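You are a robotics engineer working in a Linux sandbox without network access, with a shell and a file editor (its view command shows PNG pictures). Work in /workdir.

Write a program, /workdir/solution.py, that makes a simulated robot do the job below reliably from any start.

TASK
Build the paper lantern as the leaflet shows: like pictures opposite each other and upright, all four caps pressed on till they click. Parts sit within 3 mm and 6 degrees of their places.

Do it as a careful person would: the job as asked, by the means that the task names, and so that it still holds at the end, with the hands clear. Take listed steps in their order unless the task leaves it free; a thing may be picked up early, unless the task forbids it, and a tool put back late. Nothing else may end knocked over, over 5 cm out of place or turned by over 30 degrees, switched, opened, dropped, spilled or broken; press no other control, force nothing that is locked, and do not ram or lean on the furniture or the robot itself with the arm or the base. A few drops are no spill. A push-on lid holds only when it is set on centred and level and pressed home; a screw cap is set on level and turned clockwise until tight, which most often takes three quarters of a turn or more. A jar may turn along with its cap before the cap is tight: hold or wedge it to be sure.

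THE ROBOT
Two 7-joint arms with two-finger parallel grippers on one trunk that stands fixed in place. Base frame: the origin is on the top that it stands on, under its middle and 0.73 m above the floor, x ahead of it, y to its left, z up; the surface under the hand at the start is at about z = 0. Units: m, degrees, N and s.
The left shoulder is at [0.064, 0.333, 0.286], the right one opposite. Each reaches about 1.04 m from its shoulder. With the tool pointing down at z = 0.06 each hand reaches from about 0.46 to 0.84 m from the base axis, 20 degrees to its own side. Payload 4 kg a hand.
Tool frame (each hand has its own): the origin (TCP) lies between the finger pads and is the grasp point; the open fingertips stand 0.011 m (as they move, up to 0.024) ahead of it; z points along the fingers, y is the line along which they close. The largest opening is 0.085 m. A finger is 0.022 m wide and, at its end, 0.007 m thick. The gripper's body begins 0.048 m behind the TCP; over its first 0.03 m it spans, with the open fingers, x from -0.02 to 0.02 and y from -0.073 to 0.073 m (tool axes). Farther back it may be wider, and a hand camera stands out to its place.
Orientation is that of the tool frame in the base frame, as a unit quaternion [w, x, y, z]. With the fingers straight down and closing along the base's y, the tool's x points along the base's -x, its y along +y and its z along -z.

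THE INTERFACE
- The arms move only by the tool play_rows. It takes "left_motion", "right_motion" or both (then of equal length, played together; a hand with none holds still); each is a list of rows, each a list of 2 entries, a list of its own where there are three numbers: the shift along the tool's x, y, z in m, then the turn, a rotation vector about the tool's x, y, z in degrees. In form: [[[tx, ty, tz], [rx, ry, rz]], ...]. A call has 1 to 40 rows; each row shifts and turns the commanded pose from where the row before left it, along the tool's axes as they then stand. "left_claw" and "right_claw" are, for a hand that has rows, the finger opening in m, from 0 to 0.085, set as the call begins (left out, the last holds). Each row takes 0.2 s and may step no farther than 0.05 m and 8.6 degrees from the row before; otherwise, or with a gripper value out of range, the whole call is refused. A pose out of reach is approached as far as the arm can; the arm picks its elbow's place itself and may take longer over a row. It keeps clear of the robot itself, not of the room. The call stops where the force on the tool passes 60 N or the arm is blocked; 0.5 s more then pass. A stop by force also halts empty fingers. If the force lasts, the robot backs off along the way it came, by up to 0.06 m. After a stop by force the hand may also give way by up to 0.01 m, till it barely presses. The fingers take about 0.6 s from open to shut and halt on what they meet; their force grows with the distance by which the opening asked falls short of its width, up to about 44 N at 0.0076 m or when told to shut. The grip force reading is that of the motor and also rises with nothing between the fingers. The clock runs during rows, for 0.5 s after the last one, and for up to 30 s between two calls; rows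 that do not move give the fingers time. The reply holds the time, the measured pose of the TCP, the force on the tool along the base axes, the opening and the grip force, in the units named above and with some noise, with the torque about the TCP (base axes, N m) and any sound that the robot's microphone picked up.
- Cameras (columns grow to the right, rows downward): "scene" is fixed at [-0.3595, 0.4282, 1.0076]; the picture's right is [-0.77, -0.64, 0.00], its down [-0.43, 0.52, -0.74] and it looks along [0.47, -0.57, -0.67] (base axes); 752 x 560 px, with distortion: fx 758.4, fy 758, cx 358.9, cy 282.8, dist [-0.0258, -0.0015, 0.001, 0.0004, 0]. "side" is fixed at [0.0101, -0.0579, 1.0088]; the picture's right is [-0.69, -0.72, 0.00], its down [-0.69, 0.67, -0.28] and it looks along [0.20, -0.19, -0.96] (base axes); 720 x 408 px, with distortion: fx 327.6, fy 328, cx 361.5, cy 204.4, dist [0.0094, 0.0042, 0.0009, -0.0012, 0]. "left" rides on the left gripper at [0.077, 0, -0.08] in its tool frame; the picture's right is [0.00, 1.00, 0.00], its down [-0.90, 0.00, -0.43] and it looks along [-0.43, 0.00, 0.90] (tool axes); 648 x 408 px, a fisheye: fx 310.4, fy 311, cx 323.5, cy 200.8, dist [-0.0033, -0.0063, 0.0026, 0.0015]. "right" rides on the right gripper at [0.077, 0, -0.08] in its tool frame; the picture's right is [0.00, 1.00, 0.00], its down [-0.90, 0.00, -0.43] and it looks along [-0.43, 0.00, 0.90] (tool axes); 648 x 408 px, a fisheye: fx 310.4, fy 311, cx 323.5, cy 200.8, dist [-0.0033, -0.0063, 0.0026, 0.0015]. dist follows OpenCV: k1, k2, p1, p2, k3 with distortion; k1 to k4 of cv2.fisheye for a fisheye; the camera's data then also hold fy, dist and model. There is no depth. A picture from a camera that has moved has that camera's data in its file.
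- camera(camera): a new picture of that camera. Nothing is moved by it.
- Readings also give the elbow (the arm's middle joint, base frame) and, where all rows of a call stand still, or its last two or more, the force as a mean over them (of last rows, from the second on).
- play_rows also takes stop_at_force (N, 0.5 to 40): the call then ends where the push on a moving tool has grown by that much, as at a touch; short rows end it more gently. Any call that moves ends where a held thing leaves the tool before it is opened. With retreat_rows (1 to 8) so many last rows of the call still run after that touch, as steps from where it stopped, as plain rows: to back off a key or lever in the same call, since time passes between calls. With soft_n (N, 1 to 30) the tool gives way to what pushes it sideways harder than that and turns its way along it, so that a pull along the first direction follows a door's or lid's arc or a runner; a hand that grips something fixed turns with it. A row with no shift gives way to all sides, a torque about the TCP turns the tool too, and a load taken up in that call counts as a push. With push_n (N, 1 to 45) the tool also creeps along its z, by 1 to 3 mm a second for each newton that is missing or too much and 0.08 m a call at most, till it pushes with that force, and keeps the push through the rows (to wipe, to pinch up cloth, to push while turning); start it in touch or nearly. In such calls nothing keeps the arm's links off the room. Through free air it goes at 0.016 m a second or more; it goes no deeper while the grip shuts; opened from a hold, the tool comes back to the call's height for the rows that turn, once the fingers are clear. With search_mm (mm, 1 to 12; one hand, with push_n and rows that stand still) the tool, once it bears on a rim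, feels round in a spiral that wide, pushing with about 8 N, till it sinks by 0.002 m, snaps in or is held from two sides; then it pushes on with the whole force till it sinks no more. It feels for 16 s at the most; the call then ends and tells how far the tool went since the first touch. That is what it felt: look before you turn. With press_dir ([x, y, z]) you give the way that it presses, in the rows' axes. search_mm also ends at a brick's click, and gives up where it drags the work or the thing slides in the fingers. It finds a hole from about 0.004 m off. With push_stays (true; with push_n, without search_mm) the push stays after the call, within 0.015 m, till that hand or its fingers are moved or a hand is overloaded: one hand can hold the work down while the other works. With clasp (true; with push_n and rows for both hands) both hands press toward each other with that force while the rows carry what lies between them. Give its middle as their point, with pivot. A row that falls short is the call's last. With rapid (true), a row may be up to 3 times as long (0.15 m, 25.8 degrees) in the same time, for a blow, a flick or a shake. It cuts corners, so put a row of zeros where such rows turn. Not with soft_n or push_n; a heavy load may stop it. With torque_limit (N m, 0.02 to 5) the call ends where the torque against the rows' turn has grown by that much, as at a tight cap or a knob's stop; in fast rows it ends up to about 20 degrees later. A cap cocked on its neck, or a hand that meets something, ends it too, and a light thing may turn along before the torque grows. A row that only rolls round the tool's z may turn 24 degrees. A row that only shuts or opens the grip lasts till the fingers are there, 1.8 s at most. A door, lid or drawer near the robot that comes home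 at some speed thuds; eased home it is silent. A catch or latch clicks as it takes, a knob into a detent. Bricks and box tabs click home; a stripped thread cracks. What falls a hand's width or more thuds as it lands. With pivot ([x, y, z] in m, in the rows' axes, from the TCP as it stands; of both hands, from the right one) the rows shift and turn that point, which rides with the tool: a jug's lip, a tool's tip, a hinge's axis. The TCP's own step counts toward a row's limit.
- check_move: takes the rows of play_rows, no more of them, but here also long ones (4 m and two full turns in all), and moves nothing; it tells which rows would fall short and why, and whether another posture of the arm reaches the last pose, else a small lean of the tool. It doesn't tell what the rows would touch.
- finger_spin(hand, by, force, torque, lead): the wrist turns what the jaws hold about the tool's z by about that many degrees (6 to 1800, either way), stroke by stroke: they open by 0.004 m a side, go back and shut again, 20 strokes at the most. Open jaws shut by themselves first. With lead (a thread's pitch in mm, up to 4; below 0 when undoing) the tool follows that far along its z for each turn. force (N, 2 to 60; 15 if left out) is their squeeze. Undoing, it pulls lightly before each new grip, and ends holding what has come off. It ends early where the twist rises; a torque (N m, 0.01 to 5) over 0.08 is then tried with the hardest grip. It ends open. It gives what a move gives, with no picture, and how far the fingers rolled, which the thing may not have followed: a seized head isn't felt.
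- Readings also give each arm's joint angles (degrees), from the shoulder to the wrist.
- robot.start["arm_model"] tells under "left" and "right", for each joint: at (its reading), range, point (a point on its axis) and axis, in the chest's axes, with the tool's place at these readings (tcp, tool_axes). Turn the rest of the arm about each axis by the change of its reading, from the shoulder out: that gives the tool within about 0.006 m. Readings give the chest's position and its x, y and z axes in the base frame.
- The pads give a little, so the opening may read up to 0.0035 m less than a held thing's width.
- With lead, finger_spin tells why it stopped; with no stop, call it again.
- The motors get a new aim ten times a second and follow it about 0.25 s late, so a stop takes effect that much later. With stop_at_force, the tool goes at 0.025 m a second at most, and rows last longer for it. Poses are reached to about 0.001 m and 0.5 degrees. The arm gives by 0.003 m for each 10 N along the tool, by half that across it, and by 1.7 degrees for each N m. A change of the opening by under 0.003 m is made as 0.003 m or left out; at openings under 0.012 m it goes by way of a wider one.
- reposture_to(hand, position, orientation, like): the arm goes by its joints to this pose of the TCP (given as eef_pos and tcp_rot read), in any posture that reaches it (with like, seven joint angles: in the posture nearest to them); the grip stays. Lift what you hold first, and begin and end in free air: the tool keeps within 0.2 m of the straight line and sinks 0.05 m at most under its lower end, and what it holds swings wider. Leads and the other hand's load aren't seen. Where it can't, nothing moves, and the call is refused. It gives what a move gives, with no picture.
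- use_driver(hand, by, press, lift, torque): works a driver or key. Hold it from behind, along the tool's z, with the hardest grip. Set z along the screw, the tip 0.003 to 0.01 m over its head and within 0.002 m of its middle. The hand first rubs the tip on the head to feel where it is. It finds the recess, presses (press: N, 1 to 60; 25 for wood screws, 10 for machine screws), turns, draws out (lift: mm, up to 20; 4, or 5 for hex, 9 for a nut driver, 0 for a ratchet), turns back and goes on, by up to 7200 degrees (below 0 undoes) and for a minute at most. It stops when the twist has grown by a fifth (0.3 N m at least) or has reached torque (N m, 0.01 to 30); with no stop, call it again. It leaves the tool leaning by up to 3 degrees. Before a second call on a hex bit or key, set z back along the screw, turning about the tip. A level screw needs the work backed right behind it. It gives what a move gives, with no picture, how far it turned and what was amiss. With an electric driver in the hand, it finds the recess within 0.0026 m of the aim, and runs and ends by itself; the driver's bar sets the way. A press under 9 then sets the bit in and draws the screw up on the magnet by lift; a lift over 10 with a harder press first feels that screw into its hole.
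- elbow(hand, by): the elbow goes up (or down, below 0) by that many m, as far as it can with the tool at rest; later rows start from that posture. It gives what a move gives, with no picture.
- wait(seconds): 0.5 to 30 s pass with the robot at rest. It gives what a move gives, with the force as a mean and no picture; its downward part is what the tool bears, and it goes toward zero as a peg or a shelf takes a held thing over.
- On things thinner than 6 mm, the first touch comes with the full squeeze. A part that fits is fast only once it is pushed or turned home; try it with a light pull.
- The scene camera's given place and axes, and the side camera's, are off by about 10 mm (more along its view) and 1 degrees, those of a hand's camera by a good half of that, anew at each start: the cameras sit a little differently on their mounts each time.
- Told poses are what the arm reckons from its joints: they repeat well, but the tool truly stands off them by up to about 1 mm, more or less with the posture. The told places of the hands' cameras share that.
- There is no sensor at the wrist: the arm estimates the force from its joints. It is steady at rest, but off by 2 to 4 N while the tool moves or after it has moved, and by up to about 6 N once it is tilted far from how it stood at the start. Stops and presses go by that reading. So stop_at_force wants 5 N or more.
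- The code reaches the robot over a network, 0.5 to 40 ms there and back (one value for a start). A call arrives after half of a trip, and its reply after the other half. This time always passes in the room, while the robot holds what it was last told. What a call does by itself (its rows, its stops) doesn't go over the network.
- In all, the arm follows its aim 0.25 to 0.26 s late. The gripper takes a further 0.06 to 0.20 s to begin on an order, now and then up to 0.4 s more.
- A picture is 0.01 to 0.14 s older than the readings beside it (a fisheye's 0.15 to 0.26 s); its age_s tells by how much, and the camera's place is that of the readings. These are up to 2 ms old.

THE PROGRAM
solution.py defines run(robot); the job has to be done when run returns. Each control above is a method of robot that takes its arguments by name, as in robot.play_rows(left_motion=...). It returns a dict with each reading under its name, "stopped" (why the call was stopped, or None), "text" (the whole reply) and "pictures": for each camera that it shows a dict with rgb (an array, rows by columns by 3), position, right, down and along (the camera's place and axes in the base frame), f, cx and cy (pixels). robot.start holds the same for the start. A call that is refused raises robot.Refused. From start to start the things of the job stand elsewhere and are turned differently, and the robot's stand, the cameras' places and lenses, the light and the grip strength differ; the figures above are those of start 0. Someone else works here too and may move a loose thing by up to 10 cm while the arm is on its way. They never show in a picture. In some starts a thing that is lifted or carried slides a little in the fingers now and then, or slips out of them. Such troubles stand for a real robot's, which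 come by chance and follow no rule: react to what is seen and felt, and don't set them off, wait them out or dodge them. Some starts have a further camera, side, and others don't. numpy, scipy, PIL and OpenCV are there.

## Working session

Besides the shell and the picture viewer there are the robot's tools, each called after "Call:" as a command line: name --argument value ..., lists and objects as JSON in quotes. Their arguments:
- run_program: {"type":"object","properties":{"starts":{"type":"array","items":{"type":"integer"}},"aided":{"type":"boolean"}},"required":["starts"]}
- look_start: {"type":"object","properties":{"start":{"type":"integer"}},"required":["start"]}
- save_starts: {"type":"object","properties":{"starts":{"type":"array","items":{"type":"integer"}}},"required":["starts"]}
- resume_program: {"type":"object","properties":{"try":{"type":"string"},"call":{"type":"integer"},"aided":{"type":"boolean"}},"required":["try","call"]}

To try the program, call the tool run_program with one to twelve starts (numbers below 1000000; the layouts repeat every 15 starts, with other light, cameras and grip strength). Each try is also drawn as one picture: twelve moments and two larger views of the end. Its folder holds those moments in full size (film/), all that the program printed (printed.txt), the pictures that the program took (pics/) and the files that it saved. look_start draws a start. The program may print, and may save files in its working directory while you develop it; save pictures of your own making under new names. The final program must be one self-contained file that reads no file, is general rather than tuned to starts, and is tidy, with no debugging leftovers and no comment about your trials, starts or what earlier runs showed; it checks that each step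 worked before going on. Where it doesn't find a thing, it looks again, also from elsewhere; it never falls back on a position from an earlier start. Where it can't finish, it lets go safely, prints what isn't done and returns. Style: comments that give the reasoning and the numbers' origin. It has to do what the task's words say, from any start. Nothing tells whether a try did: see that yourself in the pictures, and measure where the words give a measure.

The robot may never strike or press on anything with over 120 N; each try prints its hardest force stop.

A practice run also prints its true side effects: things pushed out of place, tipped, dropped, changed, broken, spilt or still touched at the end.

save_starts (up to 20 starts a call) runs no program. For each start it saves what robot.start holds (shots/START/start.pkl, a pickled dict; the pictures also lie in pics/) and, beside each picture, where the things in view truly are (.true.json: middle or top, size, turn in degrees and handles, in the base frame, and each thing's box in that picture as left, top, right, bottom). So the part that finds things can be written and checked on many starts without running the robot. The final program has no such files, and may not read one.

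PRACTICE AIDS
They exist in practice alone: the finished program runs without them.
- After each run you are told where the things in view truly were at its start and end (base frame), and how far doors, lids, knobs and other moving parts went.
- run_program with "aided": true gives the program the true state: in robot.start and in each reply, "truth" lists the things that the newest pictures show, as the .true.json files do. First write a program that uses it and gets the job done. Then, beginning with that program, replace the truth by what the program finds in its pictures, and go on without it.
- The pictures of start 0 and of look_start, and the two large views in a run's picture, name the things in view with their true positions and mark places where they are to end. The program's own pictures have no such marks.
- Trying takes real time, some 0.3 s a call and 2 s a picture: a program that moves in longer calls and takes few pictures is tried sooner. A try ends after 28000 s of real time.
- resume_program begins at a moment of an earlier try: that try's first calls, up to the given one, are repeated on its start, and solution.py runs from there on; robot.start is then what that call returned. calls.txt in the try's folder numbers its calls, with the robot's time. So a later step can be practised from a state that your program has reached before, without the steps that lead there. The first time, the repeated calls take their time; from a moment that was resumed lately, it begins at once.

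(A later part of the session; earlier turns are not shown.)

```bash
cd /workdir && cat src/50_hands.py; cat dev/trace.py dev/drop.py dev/judge.py /tmp/c1.py
```

```text
# ----------------------------------------------------------------------------------------- moving

STILL = [[0, 0, 0], [0, 0, 0]]
FULLY_OPEN = 0.085
CAMERA = (0.077, 0, -0.08)      # in the tool frame


def spaced(poses, pace, twist=8.0):
    """Poses along a path, evenly spaced at no more than pace and twist, without its start."""
    steps = np.array([step_between(a, b) for a, b in zip(poses, poses[1:])])
    effort = np.maximum(length(steps[:, :3]) / pace, np.degrees(length(steps[:, 3:])) / twist) + 1e-9
    marks = np.r_[0, np.cumsum(effort)]
    at = np.interp(np.linspace(0, marks[-1], int(marks[-1]) + 2)[1:], marks, np.arange(len(marks)))
    whole = np.minimum(at.astype(int), len(steps) - 1)
    return [poses[i] @ nudge(steps[i] * share) for i, share in zip(whole, at - whole)]


def rows_through(poses):
    steps = [step_between(a, b) for a, b in zip(poses, poses[1:])]
    return [[step[:3].tolist(), np.degrees(step[3:]).tolist()] for step in steps]


class Hand:
    """One arm with its gripper and camera."""

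    def __init__(self, cell, side):
        self.cell, self.side = cell, side
        self.arm = Arm(cell.robot.start['arm_model'][side], np.array(cell.robot.start['chest position']))
        self.outward = np.sign(self.arm.foot[1])
        self.mount, self.doubt = np.eye(4), 0.008       # the camera's error, and what may be left of it
        self.held = self.grip = None                    # the thing in the fingers, the tool's pose in its frame
        self.gripped = None                             # the opening at which the fingers shut on it
        self.barred = []                                # tool poses that the arm has failed to take

    def reading(self, name):
        return self.cell.readings[f'{self.side}_{name}']

    @property
    def tool(self):
        pose = shift(*self.reading('eef_pos'))
        pose[:3, :3] = Rotation.from_quat(np.roll(self.reading('tcp_rot'), -1)).as_matrix()
        return pose

    @property
    def joints(self):
        return np.array(self.reading('joint angles')) * self.arm.signs

    @property
    def other(self):
        return next(hand for hand in self.cell.hands if hand is not self)

    def avoids(self, tool):
        return any(near(tool, barred, 0.008, 12) for barred in self.barred)

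    def raised(self, swing, roll=0.0):
        """A posture with the fingers 0.45 m up, well over the leaflet, the tallest thing."""
        return np.array([swing, 5, 0, 75, 0, 100, roll], float)

    @property
    def parked(self):
        return self.raised(75 * self.outward)

    def room(self, without=(), planning=False):
        """This arm's surroundings; for planning ahead, the other arm counts as parked."""
        things = [thing for thing in self.cell.things if thing is not self.held and thing not in without]
        other = self.other.parked if planning else self.other.joints
        return Room(self.arm, things + self.cell.fences, self.other.arm, other)

    def tool_balls(self, opening=None):
        """The hand with what it holds, its fingers both as they stand and at another opening."""
        balls = [hand_balls(gap) for gap in (self.reading('opening'), opening) if gap is not None]
        return np.vstack(balls + ([] if self.held is None else [held_balls(self.held, self.grip)]))

    def balls(self):
        """The whole arm as it stands."""
        own = hand_balls(self.reading('opening'))
        points, radii = self.arm.balls(self.joints, own)
        points[:len(own)] = carry(self.tool, own[:, :3])
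        column = np.c_[np.linspace(self.arm.foot, self.arm.shoulder, 9), np.full(9, 0.048)]
        return np.vstack([np.c_[points, radii], column])

    def look(self):
        picture = self.cell.robot.camera(camera=self.side)['pictures'][self.side]
        mast = [np.c_[np.linspace(a, b, 30), np.full(30, radius)] for a, b, radius in Room.MAST]
        return View(picture, self, np.vstack([self.balls(), self.other.balls(), *mast]))

    # -------------------------------------------------------------------------------- rows

    def command(self, control, **arguments):
        """Makes a call that moves this hand and tells whether it was stopped. A held thing has to be there still."""
        stopped = self.cell.call(control, **arguments)['stopped'] or ''
        if self.held is not None:
            self.held.pose = self.tool @ inverse(self.grip)
            if 'left the tool' in stopped or not self.holds(self.held):
                thing, self.held = self.held, None
                self.cell.lose(thing)
                raise Trouble(f'the {thing.kind} slipped out of the {self.side} hand')
        return bool(stopped)

    def play(self, rows, opening=None, **guards):
        """Plays rows and tells whether they were stopped."""
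        claw = {} if opening is None else {f'{self.side}_claw': float(np.clip(opening, 0, FULLY_OPEN))}
        return any(self.command('play_rows', **{f'{self.side}_motion': rows[first:first + 40]}, **claw, **guards)
                   for first in range(0, len(rows), 40))

    def holds(self, thing):
        """The pads give by up to 3.5 mm, and the motor must be pressing."""
        width = HANDLING[thing.kind].width
        return max(0.0008, width - 0.005) < self.reading('opening') < width + 0.004 and self.reading('grasp_force') > 6

    def set_fingers(self, opening):
        self.play([STILL] * 2, opening)

    def grasp(self, thing, grip):
        """Shuts the fingers on a thing, which then sits midway between them."""
        self.play([STILL] * 4, 0)
        if not self.holds(thing):
            raise Trouble(f'the fingers did not get hold of the {thing.kind}')
        self.held, self.grip, self.gripped, thing.seat = thing, grip, self.reading('opening'), None

    def straight(self, target, pace=0.03):
        if self.play(rows_through([self.tool, *spaced([self.tool, target], pace)])):
            raise Trouble(f'the {self.side} hand was stopped: {self.cell.readings["stopped"]}')

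    def settle(self, target):
        """Goes to a pose close by, and takes out what the joints' friction leaves over."""
        for _ in range(4):
            if not near(self.tool, target, 0.00035, 0.25):
                self.straight(target, 0.015)
        if not near(self.tool, target, 0.002, 1.5):
            raise OutOfReach(f'the {self.side} hand does not come to its place')

    def feel(self, target, force):
        """Goes toward a pose slowly, and tells whether it was stopped by a touch."""
        return self.play(rows_through([self.tool, *spaced([self.tool, target], 0.005)]), stop_at_force=force)

    def creep(self, target, force):
        """Goes down in steps of 1.5 mm, and tells whether it met something.

        The force is read at rest, where it is good to 1 N, so this feels a far lighter touch.
        """
        forces = []
        for row in rows_through([self.tool, *spaced([self.tool, target], 0.0015)]):
            self.play([row, STILL, STILL])
            forces.append(self.reading('contact_force')[2])
            if forces[-1] - np.median(forces) > force:
                return True
        return False

    def can_follow(self, poses):
        """Asks the robot whether it can take the tool through these poses from where it is."""
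        poses = [self.tool, *poses]
        reply = self.cell.robot.check_move(**{f'{self.side}_motion': rows_through(poses)})
        return 'every row is in reach' in reply['text']

    # -------------------------------------------------------------------------------- paths

    def posture(self):
        """The elbow-up posture for the tool's present pose, its roll counted as the wrist stands."""
        q = self.arm.solve(self.tool)
        q[6] = self.joints[6] + wrap(q[6] - self.joints[6])
        return q

    def travel(self, target, opening=None):
        """Takes the tool to a pose along a free path; the fingers open or shut on the way."""
        legs = self.room().route(self.posture(), self.arm.solve(target), self.tool_balls(opening))
        if legs is None or self.avoids(target):
            raise OutOfReach(f'no free path for the {self.side} hand')
        legs[0][0], legs[-1][-1] = self.tool, target
        if not self.can_follow(thinned(np.vstack(legs))):
            raise OutOfReach(f'the {self.side} arm cannot follow its path')
        # The motors lag, so the tool rests for a row between legs rather than cut the corner.
        pace = 0.045 if self.held is None else 0.03
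        rows = [row for leg in legs for row in rows_through([leg[0], *spaced(leg, pace)]) + [STILL]]
        if self.play(rows, opening) or not near(self.tool, target, 0.012, 6):
            self.barred.append(target)
            self.cell.doubted = place_of(self.tool)
            raise Trouble(f'the {self.side} hand did not arrive: {self.cell.readings["stopped"]}')

    def reposture(self, q):
        """Goes by the joints to a raised posture; this undoes the drift of the elbow in rows.

        The tool may leave the straight line by 0.2 m only, so a long swing is made in parts.
        """
        self.rise()
        start = self.raised(*self.posture()[[0, 6]])
        for stop in np.linspace(start, q, int(abs(q[0] - start[0]) // 75) + 2)[1:]:
            tool = self.arm.chain(stop)[2]
            self.command('reposture_to', hand=self.side, position=place_of(tool).tolist(),
                         orientation=np.roll(Rotation.from_matrix(tool[:3, :3]).as_quat(), 1).tolist(),
                         like=(stop * self.arm.signs).tolist())

    def rise(self):
        """Takes the hand up to where it may move by its joints, as that can sink by 0.05 m."""
        if carry(self.tool, self.tool_balls()[:, :3])[:, 2].min() > 0.33 and lean_of(self.tool) < 35:
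            return
        q = self.posture()
        for swing, roll in itertools.product((0, -25, 25), (q[6], 0.7 * q[6])):
            try:
                return self.travel(self.arm.chain(self.raised(np.clip(q[0] + swing, -150, 150), roll))[2])
            except OutOfReach:
                continue
        self.straight(shift(z=max(0.03, 0.37 - self.tool[2, 3])) @ self.tool)

    def park(self):
        if np.abs(self.joints - self.parked).max() > 10:
            try:
                self.reposture(self.parked)
            except OutOfReach:
                self.travel(self.arm.chain(self.parked)[2])

    def go(self, target, opening=None):
        """Takes the tool to a pose, by way of a fresh posture if the present one does not serve."""
        self.other.park()
        if self.held is not None or abs(self.joints[2]) < 45:
            try:
                return self.travel(target, opening)
            except OutOfReach:
                pass
        q = self.arm.solve(target)
        self.reposture(self.raised(np.clip(q[0] * self.outward, -70, 150) * self.outward, q[6]))
        self.travel(target, opening)

    def aim_at(self, target, distance, opening, slant=0.0, bearing=0.0, roll=None):
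        """Aims the fingers at a point and tells whether the hand got there. They point straight down
        as nearly as the arm can, or else the camera looks from slant degrees toward bearing.
        """
        grid = np.array([(s, b, r, d) for s in (0, 12, 24, 36, 48) for b in (ROUND if s else [0])
                         for r in ROUND for d in (distance, 1.4 * distance)], float)
        back = np.tile(np.eye(4), (len(grid), 1, 1))
        back[:, 2, 3] = -grid[:, 3]
        poses = shift(*target) @ turn('z', grid[:, 1]) @ turn('y', grid[:, 0]) @ turn('z', grid[:, 2]) @ DOWN @ back
        q = self.arm.solve(poses)
        wished = (turn('z', bearing) @ turn('y', slant))[:3, 2]
        sight = unit(carry(poses, [CAMERA if slant else (0, 0, 0)])[:, 0] - target)
        costs = np.degrees(np.arccos(np.clip(sight @ wished, -1, 1))) + 0.15 * grid[:, 0] + 12 * (grid[:, 3] > distance)
        costs += 0.03 * np.abs(q[:, 6] - self.joints[6]) if roll is None else 0.4 * np.abs(q[:, 6] - roll)
        costs += np.maximum(0, 10 - self.arm.slack(q))
        poses = poses[np.argsort(costs)]
        for pose in poses[self.room(planning=True).allows(poses, self.tool_balls(opening), 0.02)][:6]:
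            try:
                self.go(pose, opening)
                return True
            except OutOfReach:
                continue
        return False

    def view_of(self, target, distance, slant=0.0, bearing=0.0, roll=None):
        """A picture of a point, or None."""
        if self.aim_at(target, distance, FULLY_OPEN if self.held is None else None, slant, bearing, roll):
            return self.steady_look()
        return None

    def steady_look(self):
        """A picture is up to 0.26 s older than its pose, so the arm first comes to rest."""
        self.play([STILL])
        return self.look()


def thinned(poses, count=30):
    """No more than count poses of a path, its end among them."""
    return list(poses[np.unique(np.linspace(0, len(poses) - 1, count + 1).round().astype(int))[1:]])




# ===== development tracing =====
import pickle as _pk, time as _tm, sys as _sys
np.set_printoptions(precision=3, suppress=True, linewidth=220)
_LOG = {'shots': [], 'truth': None, 't0': _tm.time(), 'log': open('log.txt', 'w')}
def _wrap(cls, name, after):
    f = getattr(cls, name)
    def g(*a, **k):
        r = f(*a, **k); after(r, *a, **k); return r
    setattr(cls, name, g)
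class _Spy:
    def __init__(s, r): s.r = r; s.start = r.start; s.Refused = r.Refused; s.n = 0; s.last = r.start
    def __getattr__(s, name):
        def f(**k):
            s.n += 1
            try: r = getattr(s.r, name)(**k)
            except s.r.Refused as e: print('  REFUSED', name, e); raise
            if r.get('truth'): _LOG['truth'] = r['truth']
            if name == 'camera':
                d = dict(r['pictures'][k['camera']]); cell = _LOG.get('cell')
                d.update(cam=k['camera'], truth=r.get('truth'), n=s.n, state={a: b for a, b in s.last.items() if a not in ('pictures', 'truth', 'text')},
                         tag='/'.join(_sys._getframe(i).f_code.co_name for i in (3, 4)),
                         things=[(t.kind, t.pose.copy(), t.picture, cell.things.index(t.host) if t.host in cell.things else None) for t in cell.things], mounts=[h.mount.copy() for h in cell.hands],
                         held=[None if h.held is None else cell.things.index(h.held) for h in cell.hands])
                d.pop('rgb'); d['file'] = 'pics/%03d_%s.png' % (s.n, k['camera']); _LOG['shots'].append(d)
            elif name == 'check_move':
                if 'every row is in reach' not in r['text']: print('  [%d] CHECK' % s.n, r['text'][:420].replace('\n', ' | '), 'joints', s.last[list(k)[0].split('_')[0] + '_joint angles'])
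            else:
                s.last = r
                h = k.get('hand') or list(k)[0].split('_')[0]
                if h in ('left', 'right'):
                    rows = k.get(h + '_motion') or []; tot = np.sum([x[0] for x in rows], 0) * 1e3 if rows else ''
                    T = next(x for x in _LOG['cell'].hands if x.side == h); _LOG['cell'].readings = r
                    print(s.n, '%.1f' % r['time_s'], h[0], '<'.join(_sys._getframe(i).f_code.co_name for i in range(3, 8) if _sys._getframe(i).f_code.co_name[0] != '<' and _sys._getframe(i).f_code.co_name != 'play'), len(rows), np.round(tot, 1) if rows else '', k.get(h + '_claw', ''), '->', r[h + '_eef_pos'], 'lean %.1f yaw %.1f' % (lean_of(T.tool), yaw_of(T.tool)),
                          'F', r[h + '_contact_force'], 'op', r[h + '_opening'], r[h + '_grasp_force'], 'q', np.round(r[h + '_joint angles']).astype(int).tolist(), r['stopped'] or '', file=_LOG['log'])
                ex = [l[:110] for l in r['text'].split('\n') if not l.startswith(('left_', 'right_', 'chest', 'time_s', 'stopped', 'head pan')) and 'joints allow a turn' not in l]
                if r['stopped'] or ex:
                    h = k.get('hand') or list(k)[0].split('_')[0]
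                    print('  [%d] t=%.1f %s' % (s.n, r['time_s'], name), (r['stopped'] or '')[:60], ex, r[h + '_eef_pos'], 'F', r[h + '_contact_force'], r[h + '_opening'], r[h + '_grasp_force'])
            return r
        return f
_wrap(Cell, '__init__', lambda r, s, robot: _LOG.update(cell=s))
_NAMES = {'base': 'base', 'candle': 'candle', 'post': 'grooved', 'panel': ' panel', 'crown': 'crown', 'cap': 'cap', 'leaflet': 'leaflet', 'panel rack': 'panel rack'}
def _vs(t):
    L = [x for x in _LOG['truth'] or [] if _NAMES.get(t.kind, '?') in x['name']]
    if not L: return ''
    x = min(L, key=lambda x: length(np.array(x['centre']) - t.middle))
    per = {'base': 90, 'crown': 90, 'post': 360, 'leaflet': 360, 'cap': 1, 'candle': 1}.get(t.kind, 180)
    return 'err %s %.1f t%s %s' % (((t.middle - x['centre']) * 1e3).round(1), wrap(yaw_of(t.pose) - x['yaw'], per), x['tilt'], x['name'].split()[0] if t.kind == 'panel' else '')
_best_fit = best_fit
def best_fit(views, group, things, ways, *a, **k):
    old = group[0].middle, group[0].pose
    r = _best_fit(views, group, things, ways, *a, **k)
    who = _sys._getframe(1).f_code.co_name
    if who in ('verify', 'try_at'):
        f = _sys._getframe(2)
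        while f.f_code.co_name[0] == '<': f = f.f_back
        who = f.f_code.co_name
    print('    [%d] %s %s(%d) %.2f by %s %.1f %s' % (_LOG['spy'].n, who, group[0].kind, len(group), r, ((group[0].middle - old[0]) * 1e3).round(1), apart(old[1], group[0].pose)[1], _vs(group[0])))
    return r
_choose = Builder.choose
def _chosen(*a, **k):
    t = _tm.process_time(); m = _choose(*a, **k)
    if m: print('MOVE [%d] t=%.0f %s %s %s to %s cost %.0f lean %.0f/%.0f cpu %.1f' % (_LOG['spy'].n, _LOG['spy'].last['time_s'], m.hand.side, m.thing.kind, m.thing.place, m.seat.host.kind if m.seat.host else place_of(m.goal), m.cost, lean_of(m.thing.pose @ m.grip), lean_of(m.goal @ m.grip), _tm.process_time() - t))
    return m
Builder.choose = _chosen
def _after_cal(r, s, views):
    for h in s.hands: m = step_between(np.eye(4), h.mount); print('  mount', h.side, m[:3] * 1e3, np.degrees(m[3:]))
_wrap(Cell, 'calibrate', _after_cal)
_run = run
def run(robot):
    _LOG['spy'] = _Spy(robot)
    try: _run(_LOG['spy'])
    finally:
        _LOG['log'].close(); _pk.dump(dict(shots=_LOG['shots'], truth=_LOG['truth']), open('shots.pkl', 'wb'))
        for x in _LOG['spy'].r.camera(camera='scene').get('truth') or []:
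            print('END', x['name'], x['centre'], x['yaw'], x['tilt'])
        print('real time %.0f s, cpu %.0f s' % (_tm.time() - _LOG['t0'], _tm.process_time())); print(' ' * 3000)


# ===== development: let parts fall on purpose =====
import zlib as _zl
_DROP = {'plan': None, 'count': {}}
_play = Hand.play
def _dropping(self, rows, opening=None, **guards):
    if _DROP['plan'] is None:
        rng = _DROP['rng'] = np.random.default_rng(_zl.crc32(str(self.cell.robot.start['left_joint angles']).encode() + self.cell.robot.start['pictures']['scene']['rgb'].tobytes()[:5000]))
        _DROP['plan'] = {k: int(rng.integers({'post': 4, 'panel': 4, 'cap': 4}.get(k, 1))) for k in _KINDS(rng)}; print('NOTE plan', _DROP['plan'])
    names = [_sys._getframe(i).f_code.co_name for i in (1, 2, 3)]
    if self.held is not None and names == ['travel', 'go', 'deliver']:
        kind = self.held.kind; n = _DROP['count'][kind] = _DROP['count'].get(kind, -1) + 1
        if _DROP['plan'].get(kind) == n:
            k = int(_DROP['rng'].uniform(0.05, 0.9) * len(rows))
            if k: _play(self, rows[:k])
            print('NOTE dropping', kind, 'at', place_of(self.tool), 'call', _LOG['spy'].n)
            return _play(self, rows[k:k + 2] + [STILL] * 2, HANDLING[kind].width + 0.008)
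    return _play(self, rows, opening, **guards)
Hand.play = _dropping
"""Summarise a run folder from the END lines (aided) and the notable trace lines."""
import sys,glob,re,ast,numpy as np
def judge(E):
    B=[e for e in E if e[0]=='lantern base']
    if not B: return 'no truth'
    c,yaw=np.array(B[0][1]),np.radians(B[0][2]); R=np.array([[np.cos(yaw),np.sin(yaw)],[-np.sin(yaw),np.cos(yaw)]]); bad=[]; pics={}
    for n,p,y,t in E:
        l=R@(np.array(p[:2])-c[:2]); a=np.sort(np.abs(l)); z=p[2]
        want={'battery candle':(0,0,.052),'grooved post':(.058,.058,.097),'toadstool panel':(0,.058,.091),'fir panel':(0,.058,.091),'crown frame':(0,0,.163),'post cap':(.058,.058,.180)}.get(n)
        if not want: continue
        if np.hypot(*(a-want[:2]))>0.003 or abs(z-want[2])>0.0021 or t>4: bad.append((n,p,y,t))
        elif 'panel' in n: pics.setdefault(n,[]).append(l)
        elif n=='grooved post':
            d=(np.degrees(np.arctan2(-l[1],-l[0]))+B[0][2]-45-y+180)%360-180
            if abs(d)>6: bad.append(('post yaw',round(d)))
    for n,L in pics.items():
        if len(L)==2 and np.linalg.norm(L[0]+L[1])>0.01: bad.append((n,'not opposite'))
    return 'OK' if not bad else 'BAD %d %s'%(len(bad),bad[:2])
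for d in sorted(glob.glob('/workdir/runs/%s_*'%sys.argv[1]),key=lambda d:int(d.split('start')[-1])):
    L=open(d+'/printed.txt').read().split('\n'); E=[]
    for l in L:
        m=re.match(r'END (.*) (\[.*\]) (\S+) (\S+)',l)
        if m: E.append((m[1],ast.literal_eval(m[2]),float(m[3]),float(m[4])))
    print('==',d.split('/')[-1],judge(E),[l for l in L if l.startswith('real')])
    for l in L:
        if l.startswith(('Going','Not fin','Cannot','Not done','A ','The ','While','Trace','  REFUSED','NOTE')) or 'CHECK' in l or 'Error' in l or ('heard' in l and 'snap' not in l) or 'left the tool' in l or 'PRESS False' in l: print('   ',l[:int(sys.argv[2]) if len(sys.argv)>2 else 200])
import sys; sys.path.insert(0,'/workdir/dev')
from common import *
ims=[]
for r in sys.argv[1:]:
    S=load(r); n=[n for n in S][-1]; c=cell_at(S[n]); b=Builder(c)
    for p in c.all('panel'): p.picture=p.picture or 'fir'
    name,parts,seats=b.undone()[0]; th=parts[0]
    print(r,name,th.middle,th.pose[:3,2],th.pose[:3,0],[(x['centre'],x['tilt']) for x in S[n]['truth'] if NAMES.get(x['name'])==th.kind and x['tilt']>5])
    for h in c.hands:
        room=h.room([th],planning=True); u=usable_grips(h,room,th)
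        print('  ',h.side,'grips',len(grips(th)[0]),'usable',len(u[0]),sorted(set(np.round(lean_of(th.pose@u[0])).tolist())),'moves',[len(list(moves_to(h,room,th,u,s))) for s in seats],'spare',sum(len(list(moves_to(h,room,th,u,s)))>0 for s in c.spare_seats(th)))
    k=[m for m in S if 'view_of' in S[m]['tag'] and any(x['tilt']>5 and NAMES.get(x['name'])==th.kind for x in S[m]['truth'] or [])]
    k=[m for m in k if any(t[0]==th.kind and abs(t[1][2,2])<0.5 for t in S[m]['things'])][:1] or [n]
    v,T=shot(S[k[0]]); ims.append(dots(v,T,T,v.rgb[:,:,::-1].copy(),1))
while len(ims)%3: ims.append(ims[0]*0)
cv2.imwrite('/tmp/v.png',np.vstack([np.hstack(ims[i:i+3]) for i in range(0,len(ims),3)]))
```

```bash
cd /workdir && cat src/30_vision.py
```

```text
# ----------------------------------------------------------------------------------------- seeing

# Every picture sets its own exposure and white balance, so colours are taken relative to the blue
# table in the same picture, as logarithms: lightness, warmth (red over blue) and greenness.
# Each range is (starts, full, full, ends) and was read off pictures under many lights.
ANY = (-99, -98, 98, 99)
COLOURS = {
    'table': ((-1.6, -1.2, 0.3, 0.5), (-0.45, -0.3, 0.18, 0.32), (-0.12, -0.07, 0.07, 0.12)),
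    'brown': ((-99, -98, -0.45, -0.25), (0.3, 0.48, 0.92, 1.06), (-0.25, -0.18, 0.0, 0.04)),
    'hole': ((-99, -98, -1.35, -1.0), ANY, ANY),
    'orange': ((-1.8, -1.4, 0.05, 0.25), (0.88, 1.04, 1.6, 1.9), (-0.16, -0.1, 0.03, 0.08)),
    'wood': ((-1.2, -0.7, 98, 99), (0.3, 0.45, 1.1, 1.3), (-0.045, -0.01, 0.16, 0.22)),
    'white': ((-0.35, 0.05, 98, 99), (0.18, 0.3, 0.62, 0.74), (-0.12, -0.07, 0.08, 0.13)),
    'toadstool': ((-2.5, -2.0, 0.1, 0.4), (0.9, 1.15, 98, 99), (-99, -98, -0.25, -0.13)),
    'flame': ((-1.5, -1.0, 98, 99), (0.7, 1.0, 98, 99), ANY),
    'fir': ((-2.8, -2.3, -0.1, 0.2), (-0.4, -0.2, 0.7, 0.9), (0.12, 0.22, 98, 99)),
}
COARSE = 4          # masks are worked out on every fourth pixel


def sample(image, pixels):
    """Values of an image at fractional pixels (rows, columns, 2). Masks are kept in bytes and read 0 to 1."""
    values = cv2.remap(image, pixels.astype(np.float32), None, cv2.INTER_LINEAR, borderMode=cv2.BORDER_CONSTANT)
    return values / np.float32(255) if image.dtype == np.uint8 else values


class View:
    """One picture of a hand's fisheye camera.

    told is where the arm reckons the camera to be; the hand's mount error comes on top of that.
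    robot_balls are the parts of the robot that may stand in the picture.
    """

    def __init__(self, picture, hand, robot_balls):
        self.hand, self.robot_balls, self.rgb = hand, robot_balls, picture['rgb']
        self.told = shift(*picture['position'])
        self.told[:3, :3] = Rotation.from_matrix(
            np.array([picture['right'], picture['down'], picture['along']]).T).as_matrix()
        self.focus = np.array([picture['f'], picture['fy']])
        self.centre = np.array([picture['cx'], picture['cy']])
        self.bend = np.r_[np.array(picture['dist'])[::-1], 1]
        rows, columns = self.rgb.shape[:2]
        self.grid = np.stack(np.meshgrid(np.arange(0, columns, COARSE), np.arange(0, rows, COARSE)), -1) + 1.5
        self.grid_local = np.float32(self.rays(self.grid).reshape(-1, 3) @ self.pose[:3, :3])
        self.clear = self.not_robot()
        smooth = cv2.GaussianBlur(self.rgb.astype(np.float32), (0, 0), 0.7) + 4      # 4 tames the grain in the dark
        blue = np.where(self.clear > 127, smooth[..., 2] - smooth[..., 0], 0)
        table = blue > max(0.6 * np.percentile(blue, 98), 6)
        self.useful = table.mean() > 0.015
        self.image = smooth / (np.median(smooth[table], 0) if self.useful else np.float32((110, 136, 154)))
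        self.masks = {}

    @property
    def pose(self):
        return self.told @ self.hand.mount

    @property
    def eye(self):
        return place_of(self.pose)

    def pixels(self, points):
        local = (points - self.eye) @ self.pose[:3, :3]
        side = np.hypot(local[..., 0], local[..., 1]) + 1e-12
        angle = np.minimum(np.arctan2(side, local[..., 2]), 1.5)
        return local[..., :2] * (angle * np.polyval(self.bend, angle ** 2) / side)[..., None] * self.focus + self.centre

    def rays(self, pixels):
        flat = (pixels - self.centre) / self.focus
        angle = bent = length(flat)
        for _ in range(4):
            angle = bent / np.polyval(self.bend, angle ** 2)
        local = np.concatenate([unit(flat) * np.sin(angle)[..., None], np.cos(angle)[..., None]], -1)
        return local @ self.pose[:3, :3].T

    @property
    def grid_rays(self):
        return self.grid_local @ np.float32(self.pose[:3, :3].T)

    def enlarge(self, coarse):
        mask = cv2.resize(np.uint8(coarse.reshape(self.grid.shape[:2]) * 255), None, fx=COARSE, fy=COARSE)
        return mask[:len(self.rgb), :self.rgb.shape[1]]

    def not_robot(self):
        """Mask of where the picture shows the room: not the robot, and not the black rim round the lens."""
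        toward = self.robot_balls[:, :3] - self.eye
        reach = (toward ** 2).sum(1) - (self.robot_balls[:, 3] + self.hand.doubt) ** 2
        hidden = (self.grid_rays @ np.float32(toward[reach > 0]).T > np.sqrt(reach[reach > 0])).any(-1)
        return self.enlarge(~hidden & (length(self.grid - self.centre).ravel() < 0.97 * self.centre[0]))

    def colour(self, name):
        """Mask of the pixels that have a colour, or one of a tuple of colours."""
        if isinstance(name, tuple) and name not in self.masks:
            self.masks[name] = np.max([self.colour(one) for one in name], 0)
        if name not in self.masks:
            red, green, blue = np.moveaxis(np.log(self.image), -1, 0)
            features = (red + green + blue) / 3, red - blue, green - (red + blue) / 2
            mask = np.prod([np.interp(f, span, (0, 1, 1, 0)) for f, span in zip(features, COLOURS[name])], 0)
            if name == 'brown':         # its shaded sides are too dark to show much hue
                mask = np.maximum(mask, np.interp(features[0], (-1.6, -1.2), (1, 0))
                                  * np.interp(features[1], (0.2, 0.35), (0, 1)))
            self.masks[name] = np.uint8(mask * 255)
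        return self.masks[name]

    def unexplained(self, things, table=None):
        """Mask of where the picture shows neither the robot nor one of these things, nor what is off the table."""
        shown = cast(self.eye, self.grid_rays, things)[1] < 0
        if table is not None:
            shown &= cast(self.eye, self.grid_rays, [table])[1] >= 0
        return np.minimum(self.clear, cv2.erode(self.enlarge(shown), np.ones((5, 5))))

    def sees(self, points, things):
        """Whether points on the surface of these things are in sight."""
        toward = points - self.eye
        free = cast(self.eye, unit(toward), things)[0] > length(toward) - 0.002
        return free & (sample(self.clear, self.pixels(points)[None])[0] > 0.9)


def pieces_of(things):
    return [(thing, solid) for thing in things for solid in thing.solids]


def cast(eye, rays, things):
    """For each ray: how far off the first solid is, and its number in pieces_of (-1 for none)."""
    depth, first = np.full(len(rays), np.inf), np.full(len(rays), -1)
    for number, (thing, solid) in enumerate(pieces_of(things)):
        toward = place_of(thing.pose @ solid.frame) - eye
        reach = toward @ toward - solid.half @ solid.half
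        near = np.flatnonzero(rays @ toward > (np.sqrt(reach) if reach > 0 else -np.inf))
        if len(near):
            normals = solid.faces[:, :3] @ thing.pose[:3, :3].T
            outside = normals @ (eye - thing.place) + solid.faces[:, 3]
            closing = rays[near] @ normals.T
            crossing = -outside / np.where(closing == 0, 1e-12, closing)
            enters = np.where(closing < 0, crossing, -np.inf).max(1)
            leaves = np.where(closing >= 0, crossing, np.inf).min(1)
            hit = (0 < enters) & (enters < np.minimum(leaves, depth[near]))
            depth[near[hit]], first[near[hit]] = enters[hit], number
    return depth, first


def outline(view, group, things, spacing=3.0):
    """Points on the outlines of a group of things where the picture should change colour.

    Gives the points, the outward normals in the picture and the colours within and without.
    """
    pieces, eye = pieces_of(things), view.eye
    points, normals, numbers = [], [], []
    for number, (thing, solid) in enumerate(pieces):
        if thing not in group or solid.colour == 'flame':
            continue
        corners = carry(thing.pose, solid.points)
        ahead = unit(unit(corners - eye).mean(0))
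        depth = (corners - eye) @ ahead
        if depth.min() < 0.005:
            continue
        across = unit(np.cross(ahead, view.pose[:3, 0]))
        flat = (corners - eye) @ np.array([np.cross(across, ahead), across]).T / depth[:, None]
        ring = corners[ConvexHull(flat, qhull_options='QJ').vertices]
        sides = np.roll(ring, -1, 0) - ring
        marks = np.r_[0, np.cumsum(length(view.pixels(ring + sides) - view.pixels(ring)) + 1e-9)]
        at = np.interp(np.arange(spacing / 2, marks[-1], spacing), marks, np.arange(len(marks)))
        side = at.astype(int)
        along = ring[side] + sides[side] * (at - side)[:, None]
        tangent = unit(view.pixels(along + 1e-4 * unit(sides[side])) - view.pixels(along))
        points.append(along)
        normals.append(np.c_[tangent[:, 1], -tangent[:, 0]])
        numbers.append(np.full(len(along), number))
    if not points:
        return np.zeros((0, 3)), np.zeros((0, 2)), np.zeros((2, 0), str)
    points, normals, numbers = np.vstack(points), np.vstack(normals), np.concatenate(numbers)
    probes = view.pixels(points) + normals * np.array([-0.7, 1.0, 3.0])[:, None, None]
    depth, first = (a.reshape(3, -1) for a in cast(eye, view.rays(probes).reshape(-1, 3), things))
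    colours = np.array([solid.colour for _, solid in pieces] + ['table'])
    distance = length(points - eye)
    shown = (first[0] == numbers) & (depth[1:] > distance - 0.004).all(0) & (sample(view.clear, probes) > 0.9).all(0)
    shown &= (colours[first[1:]] != colours[numbers]).all(0)
    return points[shown], normals[shown], colours[np.array([numbers, first[2]])[:, shown]]


def edges(view, points, normals, colours, reach):
    """Across each outline point: offsets in pixels, and how much each looks like the edge.

    An edge is a peak of the colour gradient at which the colour within gives way to the one without.
    """
    steps = np.arange(-reach - 3, reach + 3.1, 0.5)
    lines = view.pixels(points)[:, None] + steps[:, None] * normals[:, None]
    profile, (own, other) = sample(view.image, lines), np.zeros((2,) + lines.shape[:2])
    for masks, names in zip((own, other), colours):
        for name in np.unique(names):
            masks[names == name] = sample(view.colour(name), lines[names == name])
    slope = length(np.roll(profile, -1, 1) - np.roll(profile, 1, 1))
    before, after = np.roll(slope, 1, 1), np.roll(slope, -1, 1)
    peak = (slope > before) & (slope >= after)
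    offsets = steps + 0.25 * (before - after) / np.where(peak, before + after - 2 * slope, -1)

    def within(mask):
        return np.maximum(np.roll(mask, 3, 1), np.roll(mask, 5, 1))

    change = within(own - other) - np.minimum(np.roll(own - other, -3, 1), np.roll(own - other, -5, 1))
    strength = peak * np.clip(change, 0, 1) * (0.35 + 0.65 * within(own)) * slope / (slope + 0.05)
    return offsets[:, 6:-6], (strength * (sample(view.clear, lines) > 0.9))[:, 6:-6]


def filling(views, group, things):
    """Of the pixels in which a group of things should show, the share that has their colours, and their number."""
    owners, right, total = np.array([thing for thing, _ in pieces_of(things)]), 0.0, 0.0
    for view in views:
        near = np.flatnonzero(cast(view.eye, view.grid_rays, group)[1] >= 0)
        shown = owners[cast(view.eye, view.grid_rays[near], things)[1]]
        for thing in set(group) & set(shown):
            pixels = view.grid.reshape(1, -1, 2)[:, near[shown == thing]]
            clear = sample(view.clear, pixels)
            right, total = right + (clear * sample(view.colour(thing.shades), pixels)).sum(), total + clear.sum()
    return right / max(total, 1), total * COARSE ** 2


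def sensitivity(view, points, normals, frame):
    """Pixels that each point moves along its normal per shift and turn (radians) of a frame."""
    here = view.pixels(points)
    push = np.stack([((view.pixels(points + 1e-5 * axis) - here) * normals).sum(1) / 1e-5
                     for axis in frame[:3, :3].T], 1)
    return np.c_[push, np.cross(carry(inverse(frame), points), push)]


# How far things may be off, along and about the axes of a frame.
FLAT = (0.01, 0.01, 0, 0, 0, 6)         # on the table
FREE = (0.01, 0.01, 0.01, 8, 8, 8)      # lying on other things
STEADY = (0.002, 0.002, 0, 0, 0, 1)     # on the table, and seen before
MOUNT = (0.006, 0.006, 0.01, 1, 1, 1)   # a hand's camera, by the robot's description
BLUR = 0.5      # pixels by which an edge may seem to lie too far out or in
WORTH = 0.3     # of one outline point, against an error of one pixel: neighbours share their errors
FEW = 6         # so many outline points tell as much as no evidence
SPECK = 400     # so few pixels of a thing tell nothing about it


class Guess:
    """Things that move together and may be off by spread; the frame's axes are the table's unless given.

    A fit leaves here how many points of their outline are in sight, and the share that met an edge.
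    """

    def __init__(self, things, spread=FLAT, frame=None):
        self.things, self.spread = things, spread
        self.local = inverse(things[0].pose) @ (shift(*things[0].middle) if frame is None else frame)
        self.points, self.share = 0, 0.0

    @property
    def frame(self):
        return self.things[0].pose @ self.local


def fit(views, guesses, things, reach=8, hands=()):
    """Moves the guessed things until their outlines lie on the edges in the pictures.

    Edges are sought within reach pixels. The mounts of the cameras of hands are fitted too, and so
    is the width that blur adds to each outline, which would else pass for nearness.
    Gives the first guess back.
    """
    spreads = np.array([guess.spread for guess in guesses] + [MOUNT] * len(hands), float)
    spreads = np.c_[spreads[:, :3], np.radians(spreads[:, 3:]), np.full(len(spreads), BLUR)]
    total = np.zeros(spreads.shape)
    for reach in (reach, max(3, reach // 2), 3):
        found = []
        for view, (number, guess) in itertools.product(views, enumerate(guesses)):
            points, normals, colours = outline(view, guess.things, things)
            if len(points):
                moves = np.zeros((len(points),) + spreads.shape)
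                moves[:, number, :6], moves[:, number, 6] = sensitivity(view, points, normals, guess.frame), 1
                if view.hand in hands:
                    moves[:, len(guesses) + hands.index(view.hand), :6] = -sensitivity(view, points, normals, view.pose)
                found.append(((moves * spreads).reshape(len(points), -1), *edges(view, points, normals, colours, reach),
                              np.full(len(points), number)))
        if not found:
            return guesses[0]
        moves, offsets, strength, numbers = (np.concatenate(column) for column in zip(*found))
        step, each = np.zeros(spreads.size), np.arange(len(moves))
        for width in np.repeat(np.geomspace(reach / 1.5, 0.7, 6), 2):
            weights = strength / (1 + ((offsets - (moves @ step)[:, None]) / width) ** 2) ** 2
            best = weights.argmax(1)
            weight = weights[each, best] * WORTH
            step = np.linalg.solve(moves.T @ (moves * weight[:, None]) + np.eye(len(step)),
                                   moves.T @ (weight * offsets[each, best]) - total.ravel())
        total[:, :6] += step.reshape(spreads.shape)[:, :6]
        changes = step.reshape(spreads.shape) * spreads
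        for guess, change in zip(guesses, changes):
            move_group(guess.things, guess.frame @ nudge(change) @ inverse(guess.local))
        for hand, change in zip(hands, changes[len(guesses):]):
            hand.mount = hand.mount @ nudge(change)
    met = ((strength > 0.2) & (np.abs(offsets - (moves @ step)[:, None]) < 1.3)).any(1)
    for number, guess in enumerate(guesses):
        guess.points = (numbers == number).sum()
        guess.share = met[numbers == number].sum() / max(1, guess.points)
    return guesses[0]


def agreement(views, guess, things):
    """How well a fitted guess agrees with the pictures, from 0 to 1.

    A thing in its true place reaches 0.55 or more. Where little of its outline stands out, its
    colour has to speak alone.
    """
    share = (guess.share * guess.points + 0.8 * FEW) / (guess.points + FEW)
    return share * filling(views, guess.things, things)[0]


def best_fit(views, group, things, ways, frame=None, bonus=0.1, enough=0.8):
    """Fits a group in several ways, keeps the best and gives its agreement.

    A way is a start pose for the group's first thing, a spread and a reach. The first way is the
    likeliest: it is kept if it agrees well enough, or unless another agrees better by bonus.
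    """
    results = []
    for start, spread, reach in ways:
        move_group(group, start)
        guess = fit(views, [Guess(group, spread, frame)], things, reach)
        results.append((agreement(views, guess, things), group[0].pose))
        if results[0][0] > enough:
            break
    score, pose = max(results, key=lambda result: result[0] + bonus * (result is results[0]))
    move_group(group, pose)
    return score


class Map:
    """Pictures laid onto level planes, to search for things whose place is not known."""

    def __init__(self, views, known, middle, radius, cell=0.004, table=None):
        self.views, self.cell, self.layers = [view for view in views if view.useful], cell, {}
        self.open = [view.unexplained(known, table) for view in self.views]
        steps = np.arange(-radius, radius + cell / 2, cell)
        self.places = np.stack(np.meshgrid(middle[0] + steps, middle[1] + steps), -1)

    def layer(self, colour, height):
        """Share of the views that show this colour at each cell; near views count more."""
        if (colour, height) not in self.layers:
            points = np.dstack([self.places, np.full(self.places.shape[:2], height)])
            seen, total = (0.02 if colour == 'table' else 0.0), 0.025        # hidden cells are most likely table
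            for view, mask in zip(self.views, self.open):
                pixels = view.pixels(points)
                weight = sample(mask, pixels) * (0.4 / length(points - view.eye)) ** 3
                seen, total = seen + weight * sample(view.colour(colour), pixels), total + weight
            self.layers[colour, height] = (np.zeros(points.shape[:2]) + seen / total).astype(np.float32)
        return self.layers[colour, height]

    def table(self):
        """The table as a thing: the smallest rectangle round the largest patch that was seen to have its colour."""
        _, patches, sizes, _ = cv2.connectedComponentsWithStats(np.uint8(self.layer(('table',), 0.0) > 0.7))
        patch = self.places[patches == 1 + sizes[1:, cv2.CC_STAT_AREA].argmax()]
        middle, size, yaw = cv2.minAreaRect(np.float32(patch))
        return Thing('table', on_table(*middle, yaw), solids=[block((*size, FILM), (0, 0, -FILM), 'table')])

    def bare_spots(self):
        """Places with only table within 0.07 m, those nearest to the middle of the map first."""
        size = 2 * round(0.07 / self.cell) + 1
        spots = self.places[cv2.blur(self.layer('table', 0.0), (size, size)) > 0.7]
        return spots[np.argsort(length(spots - self.places.mean((0, 1))))]

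    def candidates(self, group, count):
        """Best poses for a group of things that is modelled at the origin, with their scores.

        A cut through a solid has the solid's colour from every side, so cuts at a few heights
        make the pattern; a band of table round it tells a thing from a part of a larger one.
        """
        pieces = [(thing, solid) for thing, solid in pieces_of(group) if solid.colour != 'flame' and not solid.mark]
        corners = [carry(thing.pose, solid.points) for thing, solid in pieces]
        size = int(length(np.vstack(corners)[:, :2]).max() / self.cell) + 8
        fine = np.stack(np.meshgrid(*[(np.arange(-3 * size - 1, 3 * size + 2)) * self.cell / 3] * 2), -1)
        cuts = {}
        for colour in {solid.colour for _, solid in pieces}:
            heights = np.concatenate([c[:, 2] for c, (_, solid) in zip(corners, pieces) if solid.colour == colour])
            for share in (0.3, 0.8) if np.ptp(heights) > 0.04 else (0.7,):
                height = round(heights.min() + share * np.ptp(heights), 3)
                points = np.dstack([fine, np.full(fine.shape[:2], height)])
                cuts[colour, height] = np.any([solid.holds(carry(inverse(thing.pose), points))
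                                               for thing, solid in pieces if solid.colour == colour], 0)
        footprint = np.zeros(fine.shape[:2], np.uint8)
        for c in corners:
            if c[:, 2].min() < 0.005:
                cv2.fillConvexPoly(footprint, cv2.convexHull(np.int32(c[:, :2] * 3 / self.cell + 3 * size + 1.5)), 1)
        away = cv2.distanceTransform(1 - footprint, cv2.DIST_L2, 5) / 3
        cuts['table', 0.0] = (away > 1.5) & (away < 5)
        yaws = np.arange(0, PERIODS.get(group[0].kind, 1), np.degrees(1.5 / size))
        best, best_yaw = np.zeros(self.places.shape[:2]), np.zeros(self.places.shape[:2])
        for yaw in yaws:
            spin, score = cv2.getRotationMatrix2D((3 * size + 1,) * 2, -yaw, 1), 1
            for key, cut in cuts.items():
                pattern = cv2.resize(cv2.warpAffine(np.float32(cut), spin, cut.shape), (2 * size + 1,) * 2,
                                     interpolation=cv2.INTER_AREA)
                match = cv2.matchTemplate(np.pad(self.layer(*key), size), pattern / pattern.sum(), cv2.TM_CCORR)
                score = score * np.maximum(match, 0) ** (2 if key[0] == 'table' else 1)
            best_yaw[score > best] = yaw
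            best = np.maximum(best, score)
        found = []
        for _ in range(count):
            at = np.unravel_index(best.argmax(), best.shape)
            found.append((on_table(*self.places[at], best_yaw[at]), best[at] ** (1 / len(cuts))))
            best[length(self.places - self.places[at]) < max(0.018, 0.3 * size * self.cell)] = 0
        return found

    def landings(self, thing, things, top, count=3):
        """Likeliest poses of a thing that fell, on the table or on other things, below the height top.

        Chance poses are let down onto the model and scored by the colour that they take in, less
        that round them; the best are varied by less and less.
        """
        chance, core, cell = np.random.default_rng(0), thing.core(), self.cell
        hull = np.vstack([solid.points[::1 + 2 * solid.round] for solid in thing.solids] + [core])
        halo = core[chance.integers(len(core), size=800)] + 0.02 * unit(chance.normal(size=(800, 3)))
        halo = halo[gaps_to([Thing(thing.kind, np.eye(4))], halo, 0, table=False) > 0.008][:len(core)]
        shades = tuple(shade for shade in thing.shades if shade != 'hole')
        volume = np.dstack([self.layer(shades, height) for height in np.arange(cell / 2, top, cell)])
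        eye = np.r_[self.places.mean((0, 1)), 50.0]
        downward = unit(np.c_[self.places.reshape(-1, 2), np.zeros(volume[..., 0].size)] - eye)
        ground = np.maximum(0, eye[2] + cast(eye, downward, things)[0] * downward[:, 2]).reshape(volume.shape[:2])

        def cells(points):
            at = np.int32((points - np.r_[self.places[0, 0] - cell / 2, 0]) / cell)[..., (1, 0, 2)]
            return tuple(np.moveaxis(np.clip(at, 0, np.array(volume.shape) - 1), -1, 0))

        volume *= np.arange(cell / 2, top, cell) > ground[..., None]
        found = []
        for _ in range(count):
            weights = cv2.blur(volume.max(2), (3, 3)).clip(0).ravel().astype(float) ** 6 + 1e-12
            seeds = self.places.reshape(-1, 2)[chance.choice(weights.size, 3000, p=weights / weights.sum())]
            turns = Rotation.from_quat(chance.normal(size=(len(seeds), 4)))
            turns = Rotation.from_matrix([flattened(m) if n % 3 else m for n, m in enumerate(turns.as_matrix())])
            places = seeds - turns.apply(core[chance.integers(len(core), size=len(seeds))] - core.mean(0))[:, :2]
            for spread in np.geomspace(1, 0.1, 7):
                points = (np.vstack([hull, halo]) - core.mean(0)) @ np.swapaxes(turns.as_matrix(), 1, 2)
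                points[..., :2] += places[:, None]
                heights = (ground[cells(points)[:2]] - points[..., 2])[:, :len(hull)].max(1)
                points[..., 2] += heights[:, None]
                shown = volume[cells(points[:, len(hull) - len(core):])]
                scores = shown[:, :len(core)].mean(1) - 0.5 * shown[:, len(core):].mean(1)
                best = np.argsort(-scores)[:60]
                pose = shift(*places[best[0]], heights[best[0]]) @ nudge(np.r_[0, 0, 0, turns[best[0]].as_rotvec()])
                noise = chance.normal(size=(60, 30, 5)) * (np.arange(30) > 0)[:, None] * spread
                noise = noise.reshape(-1, 5) * (0.008, 0.008, 0.1, 0.1, 0.2)
                turns = Rotation.from_rotvec(noise[:, 2:]) * turns[best.repeat(30)]
                places = places[best.repeat(30)] + noise[:, :2]
            found.append(pose @ shift(*-core.mean(0)))
            volume[length(self.places - pose[:2, 3]) < 0.6 * np.ptp(core, axis=0).max() + 0.01] = 0
        return found
```

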